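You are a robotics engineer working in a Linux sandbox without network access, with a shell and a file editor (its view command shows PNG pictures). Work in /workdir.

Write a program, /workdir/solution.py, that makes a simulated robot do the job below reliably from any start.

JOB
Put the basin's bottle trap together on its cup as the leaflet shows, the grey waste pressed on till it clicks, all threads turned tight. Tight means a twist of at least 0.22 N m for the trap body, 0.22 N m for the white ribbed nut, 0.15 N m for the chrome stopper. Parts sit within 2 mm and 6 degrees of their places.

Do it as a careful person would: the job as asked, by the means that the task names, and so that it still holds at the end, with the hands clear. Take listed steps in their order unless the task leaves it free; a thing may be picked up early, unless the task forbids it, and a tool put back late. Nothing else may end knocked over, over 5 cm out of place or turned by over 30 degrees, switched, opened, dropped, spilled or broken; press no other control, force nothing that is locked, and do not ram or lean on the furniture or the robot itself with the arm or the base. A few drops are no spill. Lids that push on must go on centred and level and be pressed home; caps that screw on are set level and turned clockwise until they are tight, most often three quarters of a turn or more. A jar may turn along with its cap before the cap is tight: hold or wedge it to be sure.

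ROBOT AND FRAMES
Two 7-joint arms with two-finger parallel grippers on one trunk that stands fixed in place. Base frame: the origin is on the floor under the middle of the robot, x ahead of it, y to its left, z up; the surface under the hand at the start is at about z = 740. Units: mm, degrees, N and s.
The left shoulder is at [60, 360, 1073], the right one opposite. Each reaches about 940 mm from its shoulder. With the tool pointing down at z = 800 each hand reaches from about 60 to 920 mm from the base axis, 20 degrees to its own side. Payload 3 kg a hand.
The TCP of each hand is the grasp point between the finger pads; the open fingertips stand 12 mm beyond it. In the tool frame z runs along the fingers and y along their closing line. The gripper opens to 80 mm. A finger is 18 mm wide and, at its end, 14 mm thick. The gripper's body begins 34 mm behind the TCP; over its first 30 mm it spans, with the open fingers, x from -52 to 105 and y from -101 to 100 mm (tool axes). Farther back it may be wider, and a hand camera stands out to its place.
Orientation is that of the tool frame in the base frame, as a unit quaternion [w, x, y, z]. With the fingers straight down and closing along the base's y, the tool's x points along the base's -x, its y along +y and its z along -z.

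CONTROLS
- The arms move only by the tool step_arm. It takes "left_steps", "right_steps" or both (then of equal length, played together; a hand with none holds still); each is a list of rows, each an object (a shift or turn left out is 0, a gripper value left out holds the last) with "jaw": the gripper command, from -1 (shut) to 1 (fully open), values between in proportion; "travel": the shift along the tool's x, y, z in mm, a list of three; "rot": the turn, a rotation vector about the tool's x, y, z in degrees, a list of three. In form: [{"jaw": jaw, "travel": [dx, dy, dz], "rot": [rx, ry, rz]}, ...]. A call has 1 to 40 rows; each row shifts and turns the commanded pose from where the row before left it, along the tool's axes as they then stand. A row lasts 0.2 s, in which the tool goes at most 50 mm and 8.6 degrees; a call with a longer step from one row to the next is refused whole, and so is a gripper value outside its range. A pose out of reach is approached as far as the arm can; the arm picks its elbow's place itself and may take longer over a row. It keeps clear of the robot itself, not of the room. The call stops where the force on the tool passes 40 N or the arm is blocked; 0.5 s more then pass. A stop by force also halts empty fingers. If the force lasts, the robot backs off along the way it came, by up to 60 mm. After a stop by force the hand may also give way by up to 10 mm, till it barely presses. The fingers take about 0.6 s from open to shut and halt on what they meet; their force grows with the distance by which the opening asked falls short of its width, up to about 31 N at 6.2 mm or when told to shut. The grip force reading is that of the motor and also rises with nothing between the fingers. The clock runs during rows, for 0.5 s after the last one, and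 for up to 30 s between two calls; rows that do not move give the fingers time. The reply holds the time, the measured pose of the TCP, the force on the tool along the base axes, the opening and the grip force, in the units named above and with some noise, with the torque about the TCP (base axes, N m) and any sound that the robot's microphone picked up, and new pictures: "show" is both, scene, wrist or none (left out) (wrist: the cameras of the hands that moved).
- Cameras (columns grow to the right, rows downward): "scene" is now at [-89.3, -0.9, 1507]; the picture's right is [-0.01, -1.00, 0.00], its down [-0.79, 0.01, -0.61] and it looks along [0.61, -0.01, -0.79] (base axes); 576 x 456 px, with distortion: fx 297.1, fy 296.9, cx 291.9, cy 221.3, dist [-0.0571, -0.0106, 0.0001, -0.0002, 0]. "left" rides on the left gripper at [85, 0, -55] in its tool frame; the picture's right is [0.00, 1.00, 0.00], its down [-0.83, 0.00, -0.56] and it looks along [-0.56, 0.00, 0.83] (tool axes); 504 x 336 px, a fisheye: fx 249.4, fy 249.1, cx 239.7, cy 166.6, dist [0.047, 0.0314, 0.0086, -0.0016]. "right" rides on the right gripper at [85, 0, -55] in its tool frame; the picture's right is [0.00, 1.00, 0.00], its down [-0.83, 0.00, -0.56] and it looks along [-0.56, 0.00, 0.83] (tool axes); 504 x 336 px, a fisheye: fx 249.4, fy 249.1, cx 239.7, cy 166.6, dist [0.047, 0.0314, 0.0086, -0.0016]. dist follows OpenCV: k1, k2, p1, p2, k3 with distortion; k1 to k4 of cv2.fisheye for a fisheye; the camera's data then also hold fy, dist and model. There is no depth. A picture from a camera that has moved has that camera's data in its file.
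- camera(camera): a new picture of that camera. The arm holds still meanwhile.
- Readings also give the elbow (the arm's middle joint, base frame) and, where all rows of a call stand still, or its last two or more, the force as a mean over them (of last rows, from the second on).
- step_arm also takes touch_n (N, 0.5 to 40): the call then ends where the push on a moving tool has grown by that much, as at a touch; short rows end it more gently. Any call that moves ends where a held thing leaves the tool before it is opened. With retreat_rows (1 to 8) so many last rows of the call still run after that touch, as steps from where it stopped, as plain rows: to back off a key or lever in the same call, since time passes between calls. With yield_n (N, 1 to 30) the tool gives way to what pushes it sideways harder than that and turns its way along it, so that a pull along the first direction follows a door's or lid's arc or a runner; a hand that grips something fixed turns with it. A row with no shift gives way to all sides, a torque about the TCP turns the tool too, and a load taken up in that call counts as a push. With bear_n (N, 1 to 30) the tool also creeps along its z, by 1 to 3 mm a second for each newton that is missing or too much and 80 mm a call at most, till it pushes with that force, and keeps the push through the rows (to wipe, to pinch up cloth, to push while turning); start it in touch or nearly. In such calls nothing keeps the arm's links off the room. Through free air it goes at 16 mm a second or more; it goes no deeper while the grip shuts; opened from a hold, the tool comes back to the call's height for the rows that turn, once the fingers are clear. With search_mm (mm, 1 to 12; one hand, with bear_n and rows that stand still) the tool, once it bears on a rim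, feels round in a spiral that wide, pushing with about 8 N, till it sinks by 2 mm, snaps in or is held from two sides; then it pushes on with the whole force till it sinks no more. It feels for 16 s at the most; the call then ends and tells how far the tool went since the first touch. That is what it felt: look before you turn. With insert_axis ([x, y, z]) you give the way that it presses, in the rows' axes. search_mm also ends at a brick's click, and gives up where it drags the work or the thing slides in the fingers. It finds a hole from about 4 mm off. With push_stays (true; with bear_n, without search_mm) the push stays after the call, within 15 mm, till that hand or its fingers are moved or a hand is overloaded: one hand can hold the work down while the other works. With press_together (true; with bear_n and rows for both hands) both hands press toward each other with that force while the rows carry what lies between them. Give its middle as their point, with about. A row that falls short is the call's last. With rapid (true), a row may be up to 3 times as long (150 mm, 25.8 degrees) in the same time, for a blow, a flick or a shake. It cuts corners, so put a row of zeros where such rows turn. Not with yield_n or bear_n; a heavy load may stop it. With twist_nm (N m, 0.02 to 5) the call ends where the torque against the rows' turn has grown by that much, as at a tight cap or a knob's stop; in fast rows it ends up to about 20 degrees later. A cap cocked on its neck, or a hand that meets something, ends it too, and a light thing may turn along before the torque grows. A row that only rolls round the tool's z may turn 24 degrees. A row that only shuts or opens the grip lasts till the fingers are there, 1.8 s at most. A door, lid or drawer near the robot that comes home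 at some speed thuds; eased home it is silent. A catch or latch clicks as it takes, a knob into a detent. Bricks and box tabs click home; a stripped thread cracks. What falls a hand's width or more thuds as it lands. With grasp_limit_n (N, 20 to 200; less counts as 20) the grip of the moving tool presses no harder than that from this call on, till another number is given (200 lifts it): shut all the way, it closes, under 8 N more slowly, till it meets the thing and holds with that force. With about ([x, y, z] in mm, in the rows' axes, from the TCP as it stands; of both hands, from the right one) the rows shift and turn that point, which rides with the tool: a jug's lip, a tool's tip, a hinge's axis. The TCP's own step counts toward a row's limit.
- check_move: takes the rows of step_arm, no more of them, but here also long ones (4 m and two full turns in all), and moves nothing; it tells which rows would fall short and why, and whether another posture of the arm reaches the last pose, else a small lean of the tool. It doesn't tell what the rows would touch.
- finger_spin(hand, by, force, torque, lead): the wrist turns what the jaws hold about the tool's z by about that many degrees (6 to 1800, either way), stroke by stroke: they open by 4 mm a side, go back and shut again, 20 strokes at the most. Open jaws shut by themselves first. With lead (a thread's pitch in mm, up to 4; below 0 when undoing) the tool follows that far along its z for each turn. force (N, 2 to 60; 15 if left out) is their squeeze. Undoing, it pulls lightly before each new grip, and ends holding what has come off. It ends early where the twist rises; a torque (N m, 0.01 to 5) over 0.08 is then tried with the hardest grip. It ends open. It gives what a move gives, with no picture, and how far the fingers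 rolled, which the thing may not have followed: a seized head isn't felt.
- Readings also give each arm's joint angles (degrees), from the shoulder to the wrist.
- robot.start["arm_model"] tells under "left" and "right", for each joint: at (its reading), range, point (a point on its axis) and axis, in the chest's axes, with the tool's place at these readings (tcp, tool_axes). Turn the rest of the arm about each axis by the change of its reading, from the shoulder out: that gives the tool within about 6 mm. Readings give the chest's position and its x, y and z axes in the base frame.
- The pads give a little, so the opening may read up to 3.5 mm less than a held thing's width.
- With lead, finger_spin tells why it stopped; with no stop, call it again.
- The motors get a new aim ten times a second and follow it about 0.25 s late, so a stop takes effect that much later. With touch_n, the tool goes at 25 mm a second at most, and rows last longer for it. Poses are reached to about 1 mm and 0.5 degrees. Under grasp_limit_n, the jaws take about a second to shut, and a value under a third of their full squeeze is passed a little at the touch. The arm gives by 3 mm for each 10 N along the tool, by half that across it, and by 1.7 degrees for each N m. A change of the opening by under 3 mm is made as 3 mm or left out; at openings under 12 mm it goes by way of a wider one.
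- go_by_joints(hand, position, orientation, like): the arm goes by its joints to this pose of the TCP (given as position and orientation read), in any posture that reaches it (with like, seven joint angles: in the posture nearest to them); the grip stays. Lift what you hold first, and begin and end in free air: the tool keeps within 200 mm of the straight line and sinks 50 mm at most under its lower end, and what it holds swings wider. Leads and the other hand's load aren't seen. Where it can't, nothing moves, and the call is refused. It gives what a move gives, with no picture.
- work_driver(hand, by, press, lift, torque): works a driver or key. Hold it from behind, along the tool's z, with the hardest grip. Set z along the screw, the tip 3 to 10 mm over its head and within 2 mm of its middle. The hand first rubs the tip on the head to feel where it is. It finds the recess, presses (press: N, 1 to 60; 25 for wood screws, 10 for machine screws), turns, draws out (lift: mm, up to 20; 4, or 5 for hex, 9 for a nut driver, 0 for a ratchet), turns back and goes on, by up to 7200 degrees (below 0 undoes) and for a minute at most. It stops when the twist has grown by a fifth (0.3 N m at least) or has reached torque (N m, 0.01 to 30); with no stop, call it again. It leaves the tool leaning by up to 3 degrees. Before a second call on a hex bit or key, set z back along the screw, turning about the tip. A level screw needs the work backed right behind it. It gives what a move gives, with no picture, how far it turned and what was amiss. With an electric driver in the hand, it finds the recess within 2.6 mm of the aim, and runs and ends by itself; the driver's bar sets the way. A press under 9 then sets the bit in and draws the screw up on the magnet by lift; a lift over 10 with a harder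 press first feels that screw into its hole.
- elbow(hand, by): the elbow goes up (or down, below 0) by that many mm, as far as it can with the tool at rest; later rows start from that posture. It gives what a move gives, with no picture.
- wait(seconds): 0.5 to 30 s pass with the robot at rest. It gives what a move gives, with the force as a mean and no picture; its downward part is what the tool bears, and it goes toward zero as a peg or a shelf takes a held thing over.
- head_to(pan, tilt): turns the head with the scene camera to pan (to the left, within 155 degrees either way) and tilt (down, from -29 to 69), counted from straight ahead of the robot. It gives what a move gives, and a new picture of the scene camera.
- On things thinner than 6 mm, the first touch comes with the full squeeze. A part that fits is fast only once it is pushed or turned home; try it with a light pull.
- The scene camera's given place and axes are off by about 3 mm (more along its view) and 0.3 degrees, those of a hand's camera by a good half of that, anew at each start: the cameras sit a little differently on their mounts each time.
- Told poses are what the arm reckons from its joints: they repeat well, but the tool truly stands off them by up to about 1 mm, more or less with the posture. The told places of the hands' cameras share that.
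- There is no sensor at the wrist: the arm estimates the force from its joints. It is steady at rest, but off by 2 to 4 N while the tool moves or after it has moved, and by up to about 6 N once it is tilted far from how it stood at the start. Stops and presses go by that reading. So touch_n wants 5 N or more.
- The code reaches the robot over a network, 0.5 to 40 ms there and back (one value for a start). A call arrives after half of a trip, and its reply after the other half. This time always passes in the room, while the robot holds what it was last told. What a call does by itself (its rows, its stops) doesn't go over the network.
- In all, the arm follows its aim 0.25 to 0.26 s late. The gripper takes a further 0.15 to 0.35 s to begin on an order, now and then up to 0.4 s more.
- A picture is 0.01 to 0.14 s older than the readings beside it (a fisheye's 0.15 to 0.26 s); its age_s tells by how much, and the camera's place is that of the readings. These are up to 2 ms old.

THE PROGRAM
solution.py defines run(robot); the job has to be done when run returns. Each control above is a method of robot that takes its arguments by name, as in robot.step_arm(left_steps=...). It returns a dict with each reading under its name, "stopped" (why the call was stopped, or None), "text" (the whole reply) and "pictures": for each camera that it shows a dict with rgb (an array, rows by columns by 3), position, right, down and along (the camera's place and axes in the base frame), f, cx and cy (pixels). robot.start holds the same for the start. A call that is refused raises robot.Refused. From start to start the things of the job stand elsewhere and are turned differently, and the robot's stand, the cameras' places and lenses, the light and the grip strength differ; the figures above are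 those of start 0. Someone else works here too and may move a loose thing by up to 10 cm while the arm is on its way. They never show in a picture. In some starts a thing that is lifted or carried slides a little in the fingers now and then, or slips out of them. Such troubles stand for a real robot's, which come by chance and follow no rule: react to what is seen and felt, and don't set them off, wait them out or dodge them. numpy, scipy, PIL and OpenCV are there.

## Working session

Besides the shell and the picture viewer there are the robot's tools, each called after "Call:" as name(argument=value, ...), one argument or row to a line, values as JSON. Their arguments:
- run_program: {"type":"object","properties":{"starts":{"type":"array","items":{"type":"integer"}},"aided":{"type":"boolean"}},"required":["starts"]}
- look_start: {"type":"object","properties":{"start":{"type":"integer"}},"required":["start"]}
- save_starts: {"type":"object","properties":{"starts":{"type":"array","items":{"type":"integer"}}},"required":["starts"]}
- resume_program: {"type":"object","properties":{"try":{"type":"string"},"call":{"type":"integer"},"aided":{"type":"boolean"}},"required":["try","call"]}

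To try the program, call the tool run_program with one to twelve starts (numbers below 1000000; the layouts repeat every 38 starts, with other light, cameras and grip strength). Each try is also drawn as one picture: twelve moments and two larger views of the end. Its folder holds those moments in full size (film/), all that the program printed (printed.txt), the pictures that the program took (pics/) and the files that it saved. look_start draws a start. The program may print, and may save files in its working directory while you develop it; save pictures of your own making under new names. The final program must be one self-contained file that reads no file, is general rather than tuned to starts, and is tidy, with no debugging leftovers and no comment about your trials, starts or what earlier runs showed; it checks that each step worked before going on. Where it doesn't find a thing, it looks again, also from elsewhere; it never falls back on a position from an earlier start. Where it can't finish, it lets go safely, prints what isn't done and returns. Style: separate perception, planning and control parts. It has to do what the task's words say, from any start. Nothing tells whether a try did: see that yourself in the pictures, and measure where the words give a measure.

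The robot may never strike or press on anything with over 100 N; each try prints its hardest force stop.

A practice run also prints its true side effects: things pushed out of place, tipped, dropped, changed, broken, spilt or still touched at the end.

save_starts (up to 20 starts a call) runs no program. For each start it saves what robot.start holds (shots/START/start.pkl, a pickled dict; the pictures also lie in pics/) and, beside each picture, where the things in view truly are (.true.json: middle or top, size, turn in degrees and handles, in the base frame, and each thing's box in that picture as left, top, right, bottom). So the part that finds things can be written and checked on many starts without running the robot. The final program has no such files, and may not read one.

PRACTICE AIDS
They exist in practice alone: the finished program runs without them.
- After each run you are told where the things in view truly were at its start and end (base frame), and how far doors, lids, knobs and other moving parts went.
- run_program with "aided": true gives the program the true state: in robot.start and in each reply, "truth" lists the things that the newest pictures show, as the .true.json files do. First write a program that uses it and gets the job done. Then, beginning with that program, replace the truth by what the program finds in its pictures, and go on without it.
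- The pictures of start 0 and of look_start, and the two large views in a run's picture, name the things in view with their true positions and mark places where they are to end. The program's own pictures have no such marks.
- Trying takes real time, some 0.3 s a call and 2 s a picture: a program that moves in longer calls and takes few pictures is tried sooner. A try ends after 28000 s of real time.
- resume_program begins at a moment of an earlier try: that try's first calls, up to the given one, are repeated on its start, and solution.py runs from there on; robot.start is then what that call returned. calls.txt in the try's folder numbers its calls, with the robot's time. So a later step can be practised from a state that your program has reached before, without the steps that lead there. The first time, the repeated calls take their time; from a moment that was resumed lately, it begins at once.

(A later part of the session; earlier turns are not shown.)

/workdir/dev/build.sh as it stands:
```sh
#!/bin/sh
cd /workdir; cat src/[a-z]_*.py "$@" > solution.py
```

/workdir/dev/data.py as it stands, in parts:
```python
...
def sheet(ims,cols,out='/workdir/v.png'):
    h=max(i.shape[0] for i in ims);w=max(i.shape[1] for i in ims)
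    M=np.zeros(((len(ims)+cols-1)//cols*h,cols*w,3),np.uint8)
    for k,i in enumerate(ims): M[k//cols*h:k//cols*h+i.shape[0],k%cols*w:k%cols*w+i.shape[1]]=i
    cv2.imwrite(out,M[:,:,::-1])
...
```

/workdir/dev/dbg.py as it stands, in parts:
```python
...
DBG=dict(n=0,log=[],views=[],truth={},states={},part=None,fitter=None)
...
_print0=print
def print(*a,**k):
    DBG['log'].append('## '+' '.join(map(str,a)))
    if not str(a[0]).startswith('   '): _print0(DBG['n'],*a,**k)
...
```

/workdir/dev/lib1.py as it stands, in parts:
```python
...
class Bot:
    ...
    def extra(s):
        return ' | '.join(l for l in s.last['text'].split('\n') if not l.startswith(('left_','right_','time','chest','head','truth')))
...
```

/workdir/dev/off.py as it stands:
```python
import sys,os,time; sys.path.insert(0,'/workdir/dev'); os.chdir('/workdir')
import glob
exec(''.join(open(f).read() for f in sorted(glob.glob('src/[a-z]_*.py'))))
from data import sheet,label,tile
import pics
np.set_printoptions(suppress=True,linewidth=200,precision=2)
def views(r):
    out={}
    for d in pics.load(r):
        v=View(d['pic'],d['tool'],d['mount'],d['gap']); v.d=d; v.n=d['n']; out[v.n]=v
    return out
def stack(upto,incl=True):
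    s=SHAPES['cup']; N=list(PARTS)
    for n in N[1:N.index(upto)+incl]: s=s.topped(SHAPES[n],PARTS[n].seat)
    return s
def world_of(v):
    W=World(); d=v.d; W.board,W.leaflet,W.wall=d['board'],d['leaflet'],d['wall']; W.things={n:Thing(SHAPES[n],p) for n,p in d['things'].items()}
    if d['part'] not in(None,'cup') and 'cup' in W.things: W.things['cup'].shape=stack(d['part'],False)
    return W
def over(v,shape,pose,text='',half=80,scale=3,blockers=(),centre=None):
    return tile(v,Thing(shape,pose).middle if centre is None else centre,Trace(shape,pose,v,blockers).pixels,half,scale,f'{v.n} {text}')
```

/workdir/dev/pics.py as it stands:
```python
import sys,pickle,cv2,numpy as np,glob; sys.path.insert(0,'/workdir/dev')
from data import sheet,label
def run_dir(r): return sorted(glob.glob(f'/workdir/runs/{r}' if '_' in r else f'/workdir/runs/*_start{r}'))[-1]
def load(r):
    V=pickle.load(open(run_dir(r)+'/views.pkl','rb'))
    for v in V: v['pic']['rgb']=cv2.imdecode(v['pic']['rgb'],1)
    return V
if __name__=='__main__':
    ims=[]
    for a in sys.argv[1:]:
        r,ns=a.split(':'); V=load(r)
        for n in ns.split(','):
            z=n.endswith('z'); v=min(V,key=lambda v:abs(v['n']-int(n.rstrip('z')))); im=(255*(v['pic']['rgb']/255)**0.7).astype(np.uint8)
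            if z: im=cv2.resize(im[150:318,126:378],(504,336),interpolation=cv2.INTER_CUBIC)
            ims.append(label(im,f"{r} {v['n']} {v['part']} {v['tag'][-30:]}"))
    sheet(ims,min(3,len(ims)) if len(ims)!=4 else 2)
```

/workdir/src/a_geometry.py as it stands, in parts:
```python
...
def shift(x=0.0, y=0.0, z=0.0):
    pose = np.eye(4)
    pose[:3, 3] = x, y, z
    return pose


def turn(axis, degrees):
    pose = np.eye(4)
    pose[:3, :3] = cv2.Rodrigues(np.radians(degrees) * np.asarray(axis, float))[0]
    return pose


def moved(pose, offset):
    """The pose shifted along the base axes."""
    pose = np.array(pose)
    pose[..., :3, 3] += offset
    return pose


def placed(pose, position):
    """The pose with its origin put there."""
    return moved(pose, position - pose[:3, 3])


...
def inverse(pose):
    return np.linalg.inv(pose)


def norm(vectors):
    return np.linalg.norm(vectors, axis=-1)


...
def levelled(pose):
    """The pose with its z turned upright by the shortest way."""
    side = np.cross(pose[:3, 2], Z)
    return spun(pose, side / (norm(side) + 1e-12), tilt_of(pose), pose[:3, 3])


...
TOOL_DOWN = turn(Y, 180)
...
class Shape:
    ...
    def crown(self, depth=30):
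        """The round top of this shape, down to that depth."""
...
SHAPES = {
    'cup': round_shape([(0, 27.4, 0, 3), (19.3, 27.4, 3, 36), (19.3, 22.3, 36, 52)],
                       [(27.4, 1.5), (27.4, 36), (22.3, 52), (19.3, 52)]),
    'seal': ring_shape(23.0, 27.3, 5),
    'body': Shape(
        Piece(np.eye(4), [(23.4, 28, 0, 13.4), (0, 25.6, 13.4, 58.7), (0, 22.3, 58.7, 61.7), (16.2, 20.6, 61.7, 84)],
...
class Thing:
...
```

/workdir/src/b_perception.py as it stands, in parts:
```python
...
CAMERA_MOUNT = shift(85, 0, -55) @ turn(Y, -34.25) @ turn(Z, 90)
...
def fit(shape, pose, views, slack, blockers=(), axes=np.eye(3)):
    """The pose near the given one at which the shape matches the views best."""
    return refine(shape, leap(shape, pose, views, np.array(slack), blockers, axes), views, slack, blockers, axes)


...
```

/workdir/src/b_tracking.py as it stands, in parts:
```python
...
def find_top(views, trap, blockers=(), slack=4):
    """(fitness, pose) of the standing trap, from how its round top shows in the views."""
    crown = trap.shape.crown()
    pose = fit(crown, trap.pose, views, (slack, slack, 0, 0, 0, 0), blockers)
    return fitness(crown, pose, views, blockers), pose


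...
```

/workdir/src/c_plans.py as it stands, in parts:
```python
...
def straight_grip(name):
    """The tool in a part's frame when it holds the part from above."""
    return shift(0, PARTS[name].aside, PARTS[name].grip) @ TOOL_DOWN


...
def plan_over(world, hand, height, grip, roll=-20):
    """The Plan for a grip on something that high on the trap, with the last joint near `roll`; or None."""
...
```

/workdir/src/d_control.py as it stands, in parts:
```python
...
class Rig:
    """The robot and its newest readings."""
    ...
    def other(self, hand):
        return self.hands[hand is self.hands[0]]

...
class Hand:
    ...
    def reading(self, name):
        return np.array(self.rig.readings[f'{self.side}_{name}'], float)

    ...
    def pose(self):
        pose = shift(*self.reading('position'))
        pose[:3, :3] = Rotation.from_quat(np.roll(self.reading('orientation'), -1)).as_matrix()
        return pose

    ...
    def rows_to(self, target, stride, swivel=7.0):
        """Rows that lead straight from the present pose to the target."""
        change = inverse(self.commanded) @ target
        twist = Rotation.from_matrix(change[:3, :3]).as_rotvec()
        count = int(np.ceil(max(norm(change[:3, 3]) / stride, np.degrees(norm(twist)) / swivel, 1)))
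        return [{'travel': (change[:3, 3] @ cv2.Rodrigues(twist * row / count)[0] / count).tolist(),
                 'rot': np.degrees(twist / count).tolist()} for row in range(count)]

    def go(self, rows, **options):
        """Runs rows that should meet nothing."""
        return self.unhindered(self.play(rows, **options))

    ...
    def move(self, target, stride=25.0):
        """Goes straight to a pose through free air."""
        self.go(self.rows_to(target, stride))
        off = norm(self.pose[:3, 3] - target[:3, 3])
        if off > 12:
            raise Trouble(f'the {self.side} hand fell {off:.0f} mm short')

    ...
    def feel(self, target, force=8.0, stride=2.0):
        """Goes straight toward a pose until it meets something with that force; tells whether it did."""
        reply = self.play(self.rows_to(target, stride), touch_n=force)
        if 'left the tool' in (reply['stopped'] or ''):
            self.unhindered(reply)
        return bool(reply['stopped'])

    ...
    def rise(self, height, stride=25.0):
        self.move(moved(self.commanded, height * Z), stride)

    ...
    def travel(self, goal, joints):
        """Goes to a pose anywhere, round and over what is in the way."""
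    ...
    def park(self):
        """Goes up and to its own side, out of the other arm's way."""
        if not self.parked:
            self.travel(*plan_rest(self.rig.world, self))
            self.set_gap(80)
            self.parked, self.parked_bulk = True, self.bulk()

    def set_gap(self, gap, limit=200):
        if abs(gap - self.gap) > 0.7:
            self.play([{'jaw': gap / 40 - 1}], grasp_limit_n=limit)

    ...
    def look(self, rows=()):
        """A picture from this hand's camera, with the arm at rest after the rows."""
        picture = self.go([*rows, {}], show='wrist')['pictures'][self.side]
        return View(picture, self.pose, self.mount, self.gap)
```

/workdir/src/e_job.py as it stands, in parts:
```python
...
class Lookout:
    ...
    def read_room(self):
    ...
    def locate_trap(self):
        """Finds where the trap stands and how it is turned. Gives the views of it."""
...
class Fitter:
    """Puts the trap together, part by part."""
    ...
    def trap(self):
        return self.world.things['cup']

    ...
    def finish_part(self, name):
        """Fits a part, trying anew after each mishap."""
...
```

```bash
cd /workdir && cat > dev/resume.sh <<'E'
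#!/bin/sh
# usage: resume.sh runs/NNN_startS CALL [extra.py]   (state = latest BEGIN at or before CALL)
cd /workdir; python - "$1" "$2" > /tmp/state.py <<'P'
import pickle,sys
A=pickle.load(open(sys.argv[1]+'/states.pkl','rb')); n=int(sys.argv[2]); S=A[max(k for k in A if k<=n)]; S['n']=n; print('\nSTATE=',repr(pickle.dumps(S)))
print({k:v['part'] for k,v in A.items()},file=sys.stderr)
P
sh dev/build.sh dev/dbg.py /tmp/state.py $3
E
cat > dev/x1.py <<'E'
def show(h,tag,*names):
    h.look(); _print0(tag,h.pose[:3,3].round(1),h.reading('ft_force'),h.gap,*[f"{n} {DBG['truth'][n]['centre']} {DBG['truth'][n]['foot_top_z']} t{DBG['truth'][n]['tilt']}" for n in names if n in DBG['truth']])
def _run0(robot):
    F=Fitter(Rig(robot)); h=F.rig.hands[0]; DBG['part']='washer'
    show(h,'landed','washer','pipe')
    h.set_gap(16)
    show(h,'open','washer','pipe')
    h.rise(35)
    show(h,'up','washer','pipe')
E
sh dev/resume.sh runs/041_start0 196 dev/x1.py; sed -n 194,198p runs/041_start0/calls.txt | cut -c1-150
```

```text
194 379.6 s step_arm
195 380.9 s step_arm
196 384.1 s step_arm
197 385.2 s step_arm
198 386.1 s step_arm{21: 'cup', 37: 'seal', 65: 'body', 148: 'pipe', 177: 'washer', 206: 'nut', 232: 'nut', 254: 'nut'}
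```

Call:
resume_program(
  try="041_start0",
  call=196,
  aided=true,
)

```text
start 0: the program ran to its end; ended at 388 s after 5 calls; force stops 0; side effects: none; picture: runs/042_start0/film.png
truly, at the start (base frame, mm): trap cup middle [539.0, -2.0, 776.0], turned -110.0 degrees; red seal middle [440.0, 163.0, 760.0], turned -84.0 degrees; chrome pipe middle [354.0, 48.0, 786.0], turned 3.0 degrees; blue washer middle [464.0, -305.0, 754.0], turned 38.0 degrees; black gasket middle [619.0, -231.0, 761.0], turned -84.0 degrees; chrome strainer middle [579.0, 98.0, 756.0], turned 99.0 degrees; trap body middle [421.0, 367.0, 767.0], turned 9.0 degrees; white ribbed nut middle [466.0, 247.0, 761.0], turned -176.0 degrees; grey waste middle [638.0, -52.0, 775.0], turned -110.0 degrees; chrome stopper middle [529.0, -144.0, 762.0], turned 76.0 degrees; trap leaflet middle [854.0, -34.0, 873.0], turned -85.0 degrees; trap parts board middle [524.0, 21.0, 749.0], turned -84.0 degrees
truly, at the end (base frame, mm): trap cup middle [437.0, -17.0, 776.0], turned 80.0 degrees; red seal middle [437.0, -17.0, 788.0], turned 73.0 degrees; chrome pipe middle [437.0, -16.0, 877.0], turned 89.0 degrees; blue washer middle [438.0, -16.0, 921.0], turned 47.0 degrees; black gasket middle [619.0, -231.0, 761.0], turned -84.0 degrees; chrome strainer middle [579.0, 98.0, 756.0], turned 99.0 degrees; trap body middle [427.0, -6.0, 833.0], turned 133.0 degrees; white ribbed nut middle [467.0, 247.0, 761.0], turned -176.0 degrees; grey waste middle [638.0, -52.0, 775.0], turned -110.0 degrees; chrome stopper middle [529.0, -144.0, 762.0], turned 76.0 degrees; trap parts board middle [524.0, 21.0, 749.0], turned -84.0 degrees; trap leaflet middle [854.0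, -34.0, 873.0], turned -85.0 degrees
landed [452.6  -6.2 935.4] [-0.7 -2.2  0.8] 5.5 washer [438.0, -15.0, 925.0] [919.0, 931.0] t4 pipe [437.0, -16.0, 877.0] [831.0, 923.0] t0
open [452.6  -6.2 935.4] [-1.  -1.4  1.6] 15.6 washer [438.0, -16.0, 921.0] [912.0, 931.0] t15 pipe [437.0, -16.0, 877.0] [831.0, 923.0] t0
up [451.8  -6.2 970.3] [-1.  -0.9  0.6] 15.6 washer [438.0, -16.0, 921.0] [912.0, 931.0] t15 pipe [437.0, -16.0, 877.0] [831.0, 923.0] t0
calls 201 pictures 3 cpu 1
```

```bash
cd /workdir && python dev/pics.py 042_start0:197z,198z,199z 041_start0:193z
```

```text
(no output)
```

View /workdir/v.png

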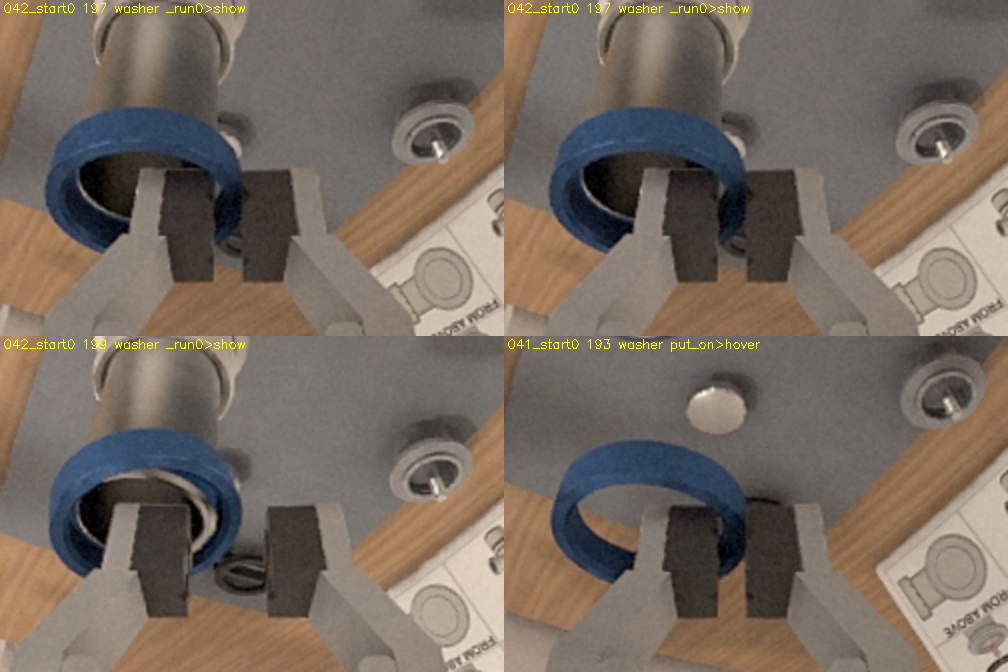

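```bash
cd /workdir && cat > dev/x0.py <<'E'
def T(n):
    t=DBG['truth'].get(n); return f"{n} {[int(v) for v in t['centre']]} {[int(v) for v in t['foot_top_z']]} t{t['tilt']}" if t else ''
def show(h,tag,*names):
    v=h.look(); _print0(DBG['n'],tag,h.pose[:3,3].round(1),h.reading('ft_force'),h.gap,*map(T,names)); return v
E
cat > dev/x1.py <<'E'
def _run0(robot):
    F=Fitter(Rig(robot)); h=F.rig.hands[0]; DBG['part']='washer'
    base=h.commanded.copy(); base=placed(levelled(base@TOOL_DOWN)@TOOL_DOWN,base[:3,3])
    load=Thing(SHAPES['washer'],shift(-0.4,0,0.3)@inverse(straight_grip('washer')))
    h.rise(10,5)
    rad=base[:3,3]-[60,360,0]; tang=np.cross(Z,rad); tang/=norm(tang)
    corr=np.zeros(3)
    for dx,dy in ((0,-1),(0,-1),(0,-0.5),(0,-1.5),(0,-2),(0,0),(0,0.5),(0.7,-1),(-0.7,-1),(1.4,-1),(-1.4,-1),(0,-2.7)):
        goal=moved(base@shift(dx,dy),6*Z); errs=[]
        for k in range(2):
            h.go(h.rows_to(moved(goal,corr+5*tang+10*Z),10)+[{}]); h.go(h.rows_to(moved(goal,corr),3)+[{}])
            e=(h.pose-goal)[:3,3]*[1,1,0]; errs.append(e[:2].round(1).tolist())
            if norm(e)<0.2 or k==1: break
            corr-=e
        h.feel(moved(h.commanded,-9*Z),7,1.0)
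        v=h.look(); p=inverse(v.tool)@fit(load.shape,v.tool@load.pose,[v],(1,1,2,5,5,0),axes=v.tool[:3,:3])
        _print0(DBG['n'],dx,dy,errs,'at',(inverse(base)@h.pose)[:3,3].round(1),h.gap,T('washer'),T('pipe')[:20],(p-load.pose)[:3,3].round(1),np.degrees(p[:2,2]).round(1))
        h.rise(8,4)
E
cat dev/x0.py dev/x1.py > /tmp/x.py; sh dev/resume.sh runs/041_start0 196 /tmp/x.py 2>/dev/null
```

```text
(no output)
```

Call:
resume_program(
  try="041_start0",
  call=196,
  aided=true,
)

```text
start 0: the program ran to its end; ended at 494 s after 83 calls; force stops 0; side effects: trap washer is still touched; picture: runs/043_start0/film.png
truly, at the start (base frame, mm): trap cup middle [539.0, -2.0, 776.0], turned -110.0 degrees; red seal middle [440.0, 163.0, 760.0], turned -84.0 degrees; chrome pipe middle [354.0, 48.0, 786.0], turned 3.0 degrees; blue washer middle [464.0, -305.0, 754.0], turned 38.0 degrees; black gasket middle [619.0, -231.0, 761.0], turned -84.0 degrees; chrome strainer middle [579.0, 98.0, 756.0], turned 99.0 degrees; trap body middle [421.0, 367.0, 767.0], turned 9.0 degrees; white ribbed nut middle [466.0, 247.0, 761.0], turned -176.0 degrees; grey waste middle [638.0, -52.0, 775.0], turned -110.0 degrees; chrome stopper middle [529.0, -144.0, 762.0], turned 76.0 degrees; trap leaflet middle [854.0, -34.0, 873.0], turned -85.0 degrees; trap parts board middle [524.0, 21.0, 749.0], turned -84.0 degrees
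truly, at the end (base frame, mm): trap cup middle [437.0, -18.0, 776.0], turned 80.0 degrees; red seal middle [437.0, -17.0, 788.0], turned 73.0 degrees; chrome pipe middle [437.0, -17.0, 877.0], turned 89.0 degrees; blue washer middle [436.0, -17.0, 934.0], turned 46.0 degrees; black gasket middle [619.0, -231.0, 761.0], turned -84.0 degrees; chrome strainer middle [579.0, 98.0, 756.0], turned 99.0 degrees; trap body middle [427.0, -6.0, 833.0], turned 133.0 degrees; white ribbed nut middle [467.0, 247.0, 761.0], turned -176.0 degrees; grey waste middle [638.0, -52.0, 775.0], turned -110.0 degrees; chrome stopper middle [529.0, -144.0, 762.0], turned 76.0 degrees; trap parts board middle [524.0, 21.0, 749.0], turned -84.0 degrees; trap leaflet middle [854.0, -34.0, 873.0], turned -85.0 degrees
203 0 -1 [[-0.4, 0.2], [0.1, -0.1]] at [-0.4 -0.7 -0.2] 5.5 washer [438, -16, 925] [919, 931] t3 pipe [437, -17, 877] [-0.3 -0.  -1.1] [2.2 1.4]
210 0 -1 [[0.1, -0.2], [-0.1, 0.0]] at [-0.4 -0.9  0.1] 5.5 washer [438, -16, 925] [919, 930] t3 pipe [437, -17, 877] [-0.1  0.  -1.2] [2. 1.]
217 0 -0.5 [[0.2, 0.3], [-0.3, 0.2]] at [-0.  -0.7  0.1] 5.5 washer [438, -16, 925] [919, 930] t3 pipe [437, -17, 877] [-0.7 -0.3 -0.5] [2.4 2. ]
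224 0 -1.5 [[-0.7, -0.1], [0.1, 0.3]] at [-0.6 -0.9  0.3] 5.5 washer [438, -16, 924] [919, 930] t3 pipe [438, -17, 877] [-0.4 -0.  -0.9] [2.6 1.6]
231 0 -2 [[0.3, 0.4], [0.3, 0.3]] at [-0.8 -1.3  0.1] 5.5 washer [437, -17, 924] [919, 930] t3 pipe [438, -17, 877] [-0.4  0.  -0.8] [2.8 0.9]
236 0 0 [[0.0, 0.2]] at [-0.6  0.2  0.1] 5.7 washer [439, -16, 925] [919, 932] t5 pipe [437, -18, 877] [-0.3 -0.1 -1.6] [2.9 2.8]
243 0 0.5 [[0.6, 0.2], [-0.4, 0.4]] at [-0.   0.4 -0. ] 5.7 washer [439, -15, 925] [918, 932] t5 pipe [438, -17, 877] [-0.3 -0.2 -1.7] [3.  3.2]
250 0.7 -1 [[-0.1, 0.6], [-0.1, -0.4]] at [ 0.7 -1.8 -0.6] 5.7 washer [436, -16, 925] [919, 932] t5 pipe [437, -17, 877] [-0.6 -0.2 -1.3] [3.7 3.4]
257 -0.7 -1 [[-0.0, -0.9], [0.2, 0.4]] at [-0.8 -0.5 -0.1] 5.7 washer [438, -16, 925] [919, 931] t4 pipe [437, -17, 877] [-0.6 -0.2 -1.3] [4.  2.8]
264 1.4 -1 [[-0.1, 0.4], [-0.2, 0.5]] at [ 1.8 -0.8 -1.2] 5.7 washer [437, -14, 926] [920, 932] t4 pipe [437, -17, 877] [-0.6 -0.2 -1.3] [4.4 3.2]
271 -1.4 -1 [[-0.0, 0.5], [0.3, -0.2]] at [-1.9 -1.  -0.1] 5.7 washer [438, -17, 925] [919, 931] t4 pipe [437, -17, 877] [-0.7 -0.3 -1.2] [3.8 3.3]
278 0 -2.7 [[0.1, 0.4], [0.4, -0.1]] at [-0.1 -3.2 -1.3] 5.7 washer [436, -17, 926] [920, 932] t4 pipe [437, -17, 877] [-0.2 -0.1 -1.3] [3.2 2.6]
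calls 279 pictures 12 cpu 1
```

```bash
cd /workdir && grep -l "washer" dev/e*.py; for r in runs/0[012]*_start0; do n=$(grep -c "washer" $r/printed.txt 2>/dev/null); m=$(grep -c "seal" $r/printed.txt 2>/dev/null); echo -n "$r:$n/$m "; done; echo; python - <<'E'
import sys; sys.path.insert(0,'dev')
import pics
for r in ('041_start12','041_start7','041_start18','041_start19','041_start31','040_start18','040_start9'):
    V=pics.load(r); last=None; out=[]
    for v in V:
        t=v['truth'].get('seal')
        if t and (s:=(t['foot_top_z'],t['tilt']))!=last and v['n']>52: out.append(f"{v['n']}:{[int(x) for x in s[0]]}t{s[1]}"); last=s
    print(r,*out)
E
grep -h "press seal" runs/04[01]*/log.txt | tr '\n' ' '
```

```text
dev/e12.py
dev/e13.py
dev/e14.py
dev/e2.py
runs/004_start0:1/1 runs/005_start0:0/0 runs/006_start0:0/0 runs/007_start0:0/1 runs/008_start0:0/0 runs/009_start0:0/7 runs/010_start0:0/7 runs/011_start0:0/2 runs/012_start0:0/0 runs/013_start0:0/0 runs/014_start0:0/0 runs/015_start0:0/1 runs/016_start0:1/0 runs/017_start0:6/0 runs/018_start0:15/0 runs/019_start0:0/0 runs/020_start0:0/0 runs/021_start0:0/0 runs/022_start0:0/0 runs/023_start0:0/0 runs/024_start0:0/0 runs/025_start0:0/0 runs/026_start0:0/0 runs/027_start0:0/0 runs/028_start0:0/0 runs/029_start0:0/1 
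041_start12 55:[820, 825]t0 66:[786, 802]t12 108:[788, 797]t4 113:[788, 796]t3 118:[788, 795]t2 123:[789, 795]t1 171:[789, 794]t1
041_start7 63:[798, 805]t2 77:[786, 791]t0
041_start18 63:[798, 805]t2 70:[786, 791]t0
041_start19 60:[786, 791]t0
041_start31 63:[786, 791]t0
040_start18 61:[782, 814]t21 71:[786, 791]t0
040_start9 61:[800, 806]t1 69:[797, 806]t3 79:[786, 791]t0
##    press seal -2.4 ##    press seal -2.1 ##    press seal -2.1 ##    press seal -2.1 ##    press seal -2.2 ##    press seal 12.9 ##    press seal -1.0 ##    press seal -0.4 ##    press seal -0.6 ##    press seal 0.1 ##    press seal 7.4 ##    press seal 14.1 ##    press seal 0.0 ##    press seal 0.4 ##    press seal 0.4 ##    press seal 14.0 ##    press seal 13.7 ##    press seal 0.2 
```

```bash
cd /workdir && cat runs/017_start0/printed.txt runs/018_start0/printed.txt runs/009_start0/printed.txt runs/010_start0/printed.txt | cut -c1-175 | grep "washer\|seal" | head -40; cat dev/e14.py | head -40
```

```text
   TRUE washer [541.0, -4.0, 932.0] yaw 40.0 tilt 0 [928.0, 937.0]
   TRUE washer [541.0, -4.0, 929.0] yaw 40.0 tilt 0 [924.0, 934.0]
   TRUE washer [541.0, -4.0, 927.0] yaw 40.0 tilt 0 [923.0, 932.0]
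   TRUE washer [542.0, -4.0, 927.0] yaw 41.0 tilt 0 [923.0, 932.0]
   TRUE washer [542.0, -4.0, 927.0] yaw 42.0 tilt 1 [923.0, 932.0]
   TRUE washer [545.0, -2.0, 922.0] yaw 47.0 tilt 37 [903.0, 940.0]
   TRUE washer [463.0, -305.0, 755.0] yaw 35.0 tilt 0 [750.0, 759.0]
   TRUE washer [463.0, -305.0, 959.0] yaw 35.0 tilt 0 [954.0, 963.0]
   TRUE washer [540.0, -5.0, 932.0] yaw 35.0 tilt 0 [927.0, 936.0]
   TRUE washer [541.0, -5.0, 929.0] yaw 35.0 tilt 0 [924.0, 934.0]
   TRUE washer [541.0, -5.0, 926.0] yaw 35.0 tilt 0 [921.0, 930.0]
   TRUE washer [540.0, -5.0, 924.0] yaw 35.0 tilt 0 [919.0, 929.0]
   TRUE washer [541.0, -5.0, 924.0] yaw 35.0 tilt 0 [919.0, 929.0]
   TRUE washer [541.0, -4.0, 924.0] yaw 35.0 tilt 0 [919.0, 928.0]
   TRUE washer [541.0, -5.0, 879.0] yaw 34.0 tilt 0 [875.0, 884.0]
   TRUE washer [541.0, -5.0, 879.0] yaw 34.0 tilt 0 [875.0, 884.0]
   TRUE washer [541.0, -5.0, 879.0] yaw 34.0 tilt 0 [875.0, 884.0]
   TRUE washer [541.0, -5.0, 879.0] yaw 34.0 tilt 0 [875.0, 884.0]
   TRUE washer [541.0, -5.0, 879.0] yaw 34.0 tilt 0 [875.0, 884.0]
   TRUE washer [542.0, -4.0, 879.0] yaw 34.0 tilt 0 [875.0, 884.0]
   TRUE washer [542.0, -4.0, 879.0] yaw 34.0 tilt 1 [875.0, 884.0]
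   TRUE seal [440.0, 163.0, 761.0] yaw -85.0 tilt 0 [758.0, 763.0]
   TRUE seal [440.0, 163.0, 830.0] yaw -85.0 tilt 0 [828.0, 833.0]
   TRUE seal [539.0, -1.0, 819.0] yaw -85.0 tilt 0 [817.0, 822.0]
   TRUE seal [539.0, -2.0, 807.0] yaw -85.0 tilt 0 [804.0, 809.0]
   TRUE seal [539.0, -2.0, 804.0] yaw -85.0 tilt 0 [801.0, 806.0]
   TRUE seal [539.0, -2.0, 803.0] yaw -85.0 tilt 0 [801.0, 806.0]
   TRUE seal [539.0, -2.0, 803.0] yaw -85.0 tilt 0 [801.0, 806.0]
   TRUE seal [539.0, -2.0, 803.0] yaw -85.0 tilt 0 [801.0, 806.0]
   TRUE seal [539.0, -2.0, 802.0] yaw -85.0 tilt 0 [800.0, 805.0]
   TRUE seal [539.0, -2.0, 802.0] yaw -85.0 tilt 0 [799.0, 804.0]
   TRUE seal [540.0, -2.0, 800.0] yaw -85.0 tilt 0 [797.0, 802.0]
   TRUE seal [540.0, -2.0, 797.0] yaw -85.0 tilt 0 [795.0, 800.0]
   TRUE seal [540.0, -2.0, 795.0] yaw -85.0 tilt 0 [792.0, 797.0]
   TRUE seal [540.0, -2.0, 795.0] yaw -85.0 tilt 0 [792.0, 797.0]
def run(robot):
    b=Bot(robot); h='right'; o='left'
    def f(tag,*names):
        l=b.last; ex=b.extra()[-90:] if 'stop' in b.extra() or 'ound' in b.extra() else ''; b.snap(o,tag)
        print(tag,l[h+'_position'],'F',l[h+'_ft_force'],'gap',l[h+'_finger_gap'],l[h+'_grip_force'],ex); b.tr(*names)
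    cup=A(540,-4.3,750); p=A(464,-305,0); off=A(0,17.5,0)
    b.move(o,[540,250,1000]); b.look(o,cup+[0,0,130],300,yaw=-80,pitch=15,tag='side')
    b.by(h,[0,-150,100])
    goj(b,h,p+off+[0,0,880],DOWN); b.jaw(h,15)
    b.move(h,p+off+[0,0,766],DOWN,step=25); b.jaw(h,0,grasp_limit_n=20); b.snap(h,'at'); f('shut','washer')
    b.move(h,p+off+[0,0,970],DOWN,step=30); b.snap(h,'lift'); b.tr('washer')
    d=b.pose(h)[0]-b.c('washer'); d[2]=0
    b.move(h,cup+d+[0,0,220],DOWN,step=30); b.move(h,cup+d+[0,0,193],step=6); f('near','washer','pipe'); b.snap(h,'near')
    for k in range(5):
        b.by(h,[0,0,-3],step=1,free=False); f('d','washer')
    b.snap(h,'on')
    b.jaw(h,15); f('open','washer'); b.by(h,[0,0,25]); b.snap(h,'open')
    b.move(h,cup+[0,0,200],jaw=33.5); b.move(h,cup+[0,0,192]); 
    for k in range(6):
        b.by(h,[0,0,-10],step=3,free=False); f('push','washer')
```

```bash
cd /workdir && cat > dev/x1.py <<'E'
def _run0(robot):
    F=Fitter(Rig(robot)); F.lookout.read_room(); F.finish_part('cup'); W=F.world; F.lookout.locate_trap(); P=F.trap.pose.copy(); _print0('two-view',P[:2,3].round(2),T('cup'))
    for h in F.rig.hands:
        F.rig.other(h).park(); h.set_gap(16); W.idle_arm=None
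        plan=plan_over(W,h,52+32,TOOL_DOWN,70); h.travel(plan.tool,plan.joints)
        R={}
        for k in range(4):
            t=plan.tool@turn(Z,90*k)
            for aside,up in ((45,0),(85,0),(0,55)):
                h.move(t@shift(-aside,0,-up),20); v=h.look(); s,p=find_top([v],Thing(SHAPES['cup'],P)); R.setdefault(aside,[]).append((t,p[:3,3]))
        for a,L in R.items():
            m=np.mean([p for _,p in L],0); _print0(h.side,a,'mean-P',(m-P[:3,3])[:2].round(2),'tool-frame',*[((p-m)@t[:3,:2]).round(1) for t,p in L])
        _print0('mount',(h.mount-CAMERA_MOUNT)[:3,3].round(1))
E
cat dev/x0.py dev/x1.py > /tmp/x.py; sh dev/build.sh dev/dbg.py /tmp/x.py
```

```text
(no output)
```

Call:
run_program(
  starts=[0,12,19,31],
  aided=true,
)

```text
start 0: the program ran to its end; ended at 148 s after 84 calls; force stops 0; side effects: none; picture: runs/044_start0/film.png
truly, at the start (base frame, mm): trap cup middle [539.0, -2.0, 776.0], turned -110.0 degrees; red seal middle [440.0, 163.0, 760.0], turned -84.0 degrees; chrome pipe middle [354.0, 48.0, 786.0], turned 3.0 degrees; blue washer middle [464.0, -305.0, 754.0], turned 38.0 degrees; black gasket middle [619.0, -231.0, 761.0], turned -84.0 degrees; chrome strainer middle [579.0, 98.0, 756.0], turned 99.0 degrees; trap body middle [421.0, 367.0, 767.0], turned 9.0 degrees; white ribbed nut middle [466.0, 247.0, 761.0], turned -176.0 degrees; grey waste middle [638.0, -52.0, 775.0], turned -110.0 degrees; chrome stopper middle [529.0, -144.0, 762.0], turned 76.0 degrees; trap leaflet middle [854.0, -34.0, 873.0], turned -85.0 degrees; trap parts board middle [524.0, 21.0, 749.0], turned -84.0 degrees
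truly, at the end (base frame, mm): trap cup middle [435.0, -11.0, 776.0], turned -11.0 degrees; red seal middle [440.0, 163.0, 760.0], turned -84.0 degrees; chrome pipe middle [354.0, 48.0, 786.0], turned 3.0 degrees; blue washer middle [464.0, -305.0, 754.0], turned 38.0 degrees; black gasket middle [619.0, -231.0, 761.0], turned -84.0 degrees; chrome strainer middle [579.0, 98.0, 756.0], turned 99.0 degrees; trap body middle [421.0, 367.0, 767.0], turned 9.0 degrees; white ribbed nut middle [466.0, 247.0, 761.0], turned -176.0 degrees; grey waste middle [638.0, -52.0, 775.0], turned -110.0 degrees; chrome stopper middle [529.0, -144.0, 762.0], turned 76.0 degrees; trap parts board middle [524.0, 21.0, 749.0], turned -84.0 degrees; trap leaflet middle [854.0, -34.0, 873.0], turned -85.0 degrees
two-view [435.18 -10.9 ] cup [435, -11, 776] [750, 802] t0
left 45 mean-P [0.04 0.02] tool-frame [0.1 0. ] [0.3 0. ] [0.1 0.2] [0.  0.1]
left 85 mean-P [-0.14  0.04] tool-frame [-0.4  0.3] [-0.2  0.5] [ 0.1 -0. ] [0.  0.9]
left 0 mean-P [0.02 0.1 ] tool-frame [ 0.4 -0.1] [0.3 0.6] [-0.1  0. ] [ 0.1 -0. ]
mount [-1.2 -0.1  1.1]
Traceback (most recent call last):
  File "solution.py", line 1911, in run
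    _run0(robot)
    ~~~~~^^^^^^^
  File "solution.py", line 1943, in _run0
    h.move(t@shift(-aside,0,-up),20); v=h.look(); s,p=find_top([v],Thing(SHAPES['cup'],P)); R.setdefault(aside,[]).append((t,p[:3,3]))
    ~~~~~~^^^^^^^^^^^^^^^^^^^^^^^^^^
  File "solution.py", line 1417, in move
    raise Trouble(f'the {self.side} hand fell {off:.0f} mm short')
<run_path>.Trouble: the right hand fell 68 mm short

calls 84 pictures 32 cpu 23

start 12: the program ran to its end; ended at 138 s after 76 calls; force stops 0; side effects: none; picture: runs/044_start12/film.png
truly, at the start (base frame, mm): trap cup middle [550.0, 117.0, 776.0], turned 42.0 degrees; red seal middle [456.0, 295.0, 760.0], turned -80.0 degrees; chrome pipe middle [551.0, -168.0, 796.0], turned -117.0 degrees; blue washer middle [436.0, 55.0, 754.0], turned 78.0 degrees; black gasket middle [663.0, -86.0, 761.0], turned -80.0 degrees; chrome strainer middle [650.0, 21.0, 756.0], turned -27.0 degrees; trap body middle [561.0, 499.0, 771.0], turned 48.0 degrees; white ribbed nut middle [597.0, 270.0, 761.0], turned -179.0 degrees; grey waste middle [470.0, -92.0, 775.0], turned -112.0 degrees; chrome stopper middle [424.0, 172.0, 762.0], turned -132.0 degrees; trap parts board middle [550.0, 159.0, 749.0], turned -80.0 degrees; trap leaflet middle [887.0, 166.0, 873.0], turned -67.0 degrees
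truly, at the end (base frame, mm): trap cup middle [639.0, 153.0, 776.0], turned 137.0 degrees; red seal middle [456.0, 295.0, 760.0], turned -80.0 degrees; chrome pipe middle [551.0, -168.0, 796.0], turned -117.0 degrees; blue washer middle [436.0, 55.0, 754.0], turned 78.0 degrees; black gasket middle [663.0, -86.0, 761.0], turned -80.0 degrees; chrome strainer middle [650.0, 21.0, 756.0], turned -27.0 degrees; trap body middle [561.0, 499.0, 771.0], turned 48.0 degrees; white ribbed nut middle [597.0, 270.0, 761.0], turned -179.0 degrees; grey waste middle [470.0, -92.0, 775.0], turned -112.0 degrees; chrome stopper middle [424.0, 172.0, 762.0], turned -132.0 degrees; trap leaflet middle [887.0, 166.0, 873.0], turned -67.0 degrees; trap parts board middle [550.0, 159.0, 749.0], turned -80.0 degrees
two-view [638.53 152.74] cup [639, 153, 776] [750, 802] t0
left 45 mean-P [ 0.05 -0.03] tool-frame [ 0.3 -0.1] [ 0.3 -0. ] [ 0.3 -0.1] [ 0.3 -0.1]
left 85 mean-P [-0.11 -0.01] tool-frame [-0.4  0. ] [-0.1 -0.4] [-0.1  0.2] [-0.2 -0.1]
left 0 mean-P [-0.29 -0.2 ] tool-frame [-0.2  0. ] [-0.1 -0. ] [-0.1  0. ] [-0.1  0. ]
mount [ 1.6 -0.7 -2.9]
Traceback (most recent call last):
  File "solution.py", line 1911, in run
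    _run0(robot)
    ~~~~~^^^^^^^
  File "solution.py", line 1943, in _run0
    h.move(t@shift(-aside,0,-up),20); v=h.look(); s,p=find_top([v],Thing(SHAPES['cup'],P)); R.setdefault(aside,[]).append((t,p[:3,3]))
    ~~~~~~^^^^^^^^^^^^^^^^^^^^^^^^^^
  File "solution.py", line 1417, in move
    raise Trouble(f'the {self.side} hand fell {off:.0f} mm short')
<run_path>.Trouble: the right hand fell 14 mm short

calls 76 pictures 27 cpu 22

start 19: the program ran to its end; ended at 148 s after 86 calls; force stops 0; side effects: none; picture: runs/044_start19/film.png
truly, at the start (base frame, mm): trap cup middle [507.0, -123.0, 776.0], turned -65.0 degrees; red seal middle [500.0, 5.0, 760.0], turned -101.0 degrees; chrome pipe middle [428.0, -410.0, 796.0], turned -110.0 degrees; blue washer middle [389.0, -465.0, 754.0], turned 130.0 degrees; black gasket middle [560.0, -424.0, 761.0], turned -101.0 degrees; chrome strainer middle [618.0, 51.0, 756.0], turned 163.0 degrees; trap body middle [678.0, -208.0, 771.0], turned -69.0 degrees; white ribbed nut middle [418.0, 48.0, 757.0], turned -51.0 degrees; grey waste middle [501.0, -294.0, 775.0], turned 167.0 degrees; chrome stopper middle [421.0, -169.0, 762.0], turned -117.0 degrees; trap parts board middle [541.0, -156.0, 749.0], turned -101.0 degrees; trap leaflet middle [906.0, -260.0, 873.0], turned -119.0 degrees
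truly, at the end (base frame, mm): trap cup middle [556.0, -121.0, 776.0], turned -48.0 degrees; red seal middle [500.0, 5.0, 760.0], turned -101.0 degrees; chrome pipe middle [428.0, -410.0, 796.0], turned -110.0 degrees; blue washer middle [389.0, -465.0, 754.0], turned 130.0 degrees; black gasket middle [560.0, -424.0, 761.0], turned -101.0 degrees; chrome strainer middle [618.0, 51.0, 756.0], turned 163.0 degrees; trap body middle [678.0, -208.0, 771.0], turned -69.0 degrees; white ribbed nut middle [418.0, 48.0, 757.0], turned -51.0 degrees; grey waste middle [501.0, -294.0, 775.0], turned 167.0 degrees; chrome stopper middle [421.0, -169.0, 762.0], turned -117.0 degrees; trap parts board middle [541.0, -156.0, 749.0], turned -101.0 degrees; trap leaflet middle [906.0, -260.0, 873.0], turned -119.0 degrees
two-view [ 556.31 -121.36] cup [556, -121, 776] [750, 802] t0
left 45 mean-P [0.37 0.16] tool-frame [0.1 0. ] [-0.   0.1] [0.2 0.2] [-0.2  0.1]
left 85 mean-P [ 0.27 -0.1 ] tool-frame [-0.   0.2] [0.1 0.5] [0.2 0.3] [0.1 0.7]
left 0 mean-P [ 0.17 -0.16] tool-frame [-0.2 -0.1] [-0.2  0.2] [-0.5 -0.1] [-0.2 -0. ]
mount [-3.3  0.3  1.8]
Traceback (most recent call last):
  File "solution.py", line 1911, in run
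    _run0(robot)
    ~~~~~^^^^^^^
  File "solution.py", line 1943, in _run0
    h.move(t@shift(-aside,0,-up),20); v=h.look(); s,p=find_top([v],Thing(SHAPES['cup'],P)); R.setdefault(aside,[]).append((t,p[:3,3]))
    ~~~~~~^^^^^^^^^^^^^^^^^^^^^^^^^^
  File "solution.py", line 1417, in move
    raise Trouble(f'the {self.side} hand fell {off:.0f} mm short')
<run_path>.Trouble: the right hand fell 68 mm short

calls 86 pictures 32 cpu 23

start 31: the program ran to its end; ended at 148 s after 84 calls; force stops 0; side effects: none; picture: runs/044_start31/film.png
truly, at the start (base frame, mm): trap cup middle [618.0, 28.0, 776.0], turned 138.0 degrees; red seal middle [553.0, 143.0, 760.0], turned -87.0 degrees; chrome pipe middle [771.0, -111.0, 796.0], turned 73.0 degrees; blue washer middle [474.0, 15.0, 750.0], turned -123.0 degrees; black gasket middle [715.0, -259.0, 761.0], turned -87.0 degrees; chrome strainer middle [622.0, -153.0, 756.0], turned 101.0 degrees; trap body middle [647.0, 325.0, 774.0], turned -43.0 degrees; white ribbed nut middle [752.0, 97.0, 761.0], turned 0.0 degrees; grey waste middle [584.0, -305.0, 775.0], turned -167.0 degrees; chrome stopper middle [638.0, 124.0, 762.0], turned -160.0 degrees; trap parts board middle [631.0, -3.0, 749.0], turned -87.0 degrees
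truly, at the end (base frame, mm): trap cup middle [641.0, -22.0, 776.0], turned 138.0 degrees; red seal middle [553.0, 143.0, 760.0], turned -87.0 degrees; chrome pipe middle [771.0, -111.0, 796.0], turned 73.0 degrees; blue washer middle [474.0, 15.0, 750.0], turned -123.0 degrees; black gasket middle [715.0, -259.0, 761.0], turned -87.0 degrees; chrome strainer middle [622.0, -153.0, 756.0], turned 101.0 degrees; trap body middle [647.0, 325.0, 774.0], turned -43.0 degrees; white ribbed nut middle [752.0, 97.0, 761.0], turned 0.0 degrees; grey waste middle [584.0, -305.0, 775.0], turned -167.0 degrees; chrome stopper middle [638.0, 124.0, 762.0], turned -160.0 degrees; trap parts board middle [631.0, -3.0, 749.0], turned -87.0 degrees; trap leaflet middle [962.0, -31.0, 873.0], turned -92.0 degrees
two-view [641.5  -21.67] cup [641, -22, 776] [750, 802] t0
left 45 mean-P [-0.02 -0.09] tool-frame [ 0.3 -0.1] [ 0.3 -0. ] [ 0.2 -0.2] [ 0.4 -0.1]
left 85 mean-P [-0.12 -0.16] tool-frame [-0.1 -0.1] [-0.2 -0.3] [ 0.1 -0.1] [-0.2 -0.1]
left 0 mean-P [-0.11 -0.24] tool-frame [0.  0.1] [0.3 0.1] [-0.2  0.1] [ 0.2 -0.1]
mount [-0.6 -0.5  0.8]
Traceback (most recent call last):
  File "solution.py", line 1911, in run
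    _run0(robot)
    ~~~~~^^^^^^^
  File "solution.py", line 1943, in _run0
    h.move(t@shift(-aside,0,-up),20); v=h.look(); s,p=find_top([v],Thing(SHAPES['cup'],P)); R.setdefault(aside,[]).append((t,p[:3,3]))
    ~~~~~~^^^^^^^^^^^^^^^^^^^^^^^^^^
  File "solution.py", line 1417, in move
    raise Trouble(f'the {self.side} hand fell {off:.0f} mm short')
<run_path>.Trouble: the right hand fell 43 mm short

calls 84 pictures 31 cpu 22
```

```bash
cd /workdir
export OMP_NUM_THREADS=1 OPENBLAS_NUM_THREADS=1; python - <<'E'
exec(open('dev/off.py').read())
ims=[]
for r,ns in (('041_start0',(193,)),('041_start12',(227,)),):
    V=views(r)
    ns=[n for n,v in V.items() if 'hover' in v.d['tag'] and v.d['part'] in('washer','nut')][:2 if '12' in r else 1]
    for n in ns:
        v=V[n]; W=world_of(v); t=W.things['cup']; L=Thing(SHAPES[v.d['part']],v.tool@v.d['load'])
        s,p=find_top([v],t,[L]); print(r,n,s,(p-t.pose)[:3,3]@v.tool[:3,:3])
        prev=[V[k] for k in V if k<n and 'locate_trap' in V[k].d['tag']][-2:]
        p2=fit(t.shape.crown(),t.pose,prev,(2,2,2,0,0,0)); print('  two-view crown',(p2-t.pose)[:3,3]@v.tool[:3,:3],t.pose[2,3])
        p3=fit(t.shape.crown(),t.pose,prev+[v],(2,2,2,0,0,0),[L]); print('  three-view crown',(p3-t.pose)[:3,3]@v.tool[:3,:3])
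        c=t.pose[:3,3]+170*Z
        ims+=[over(v,t.shape.crown(),p,'top',52,4,[L],c)]
sheet(ims,3)
E
```

```text
041_start0 193 0.5469082114120606 [1.11 0.23 0.  ]
  two-view crown [ 0.43  0.23 -0.1 ] 750.0000017718502
  three-view crown [0.81 0.28 0.11]
041_start12 227 0.5288708866876737 [-0.37  0.29  0.  ]
  two-view crown [ 0.22  0.41 -2.52] 750.0000278780475
  three-view crown [ 0.19  0.43 -2.58]
041_start12 273 0.5569843071999433 [-0.88  0.28  0.  ]
  two-view crown [-0.89  0.46 -2.56] 750.0000658943751
  three-view crown [-0.56 -0.07 -2.08]
```

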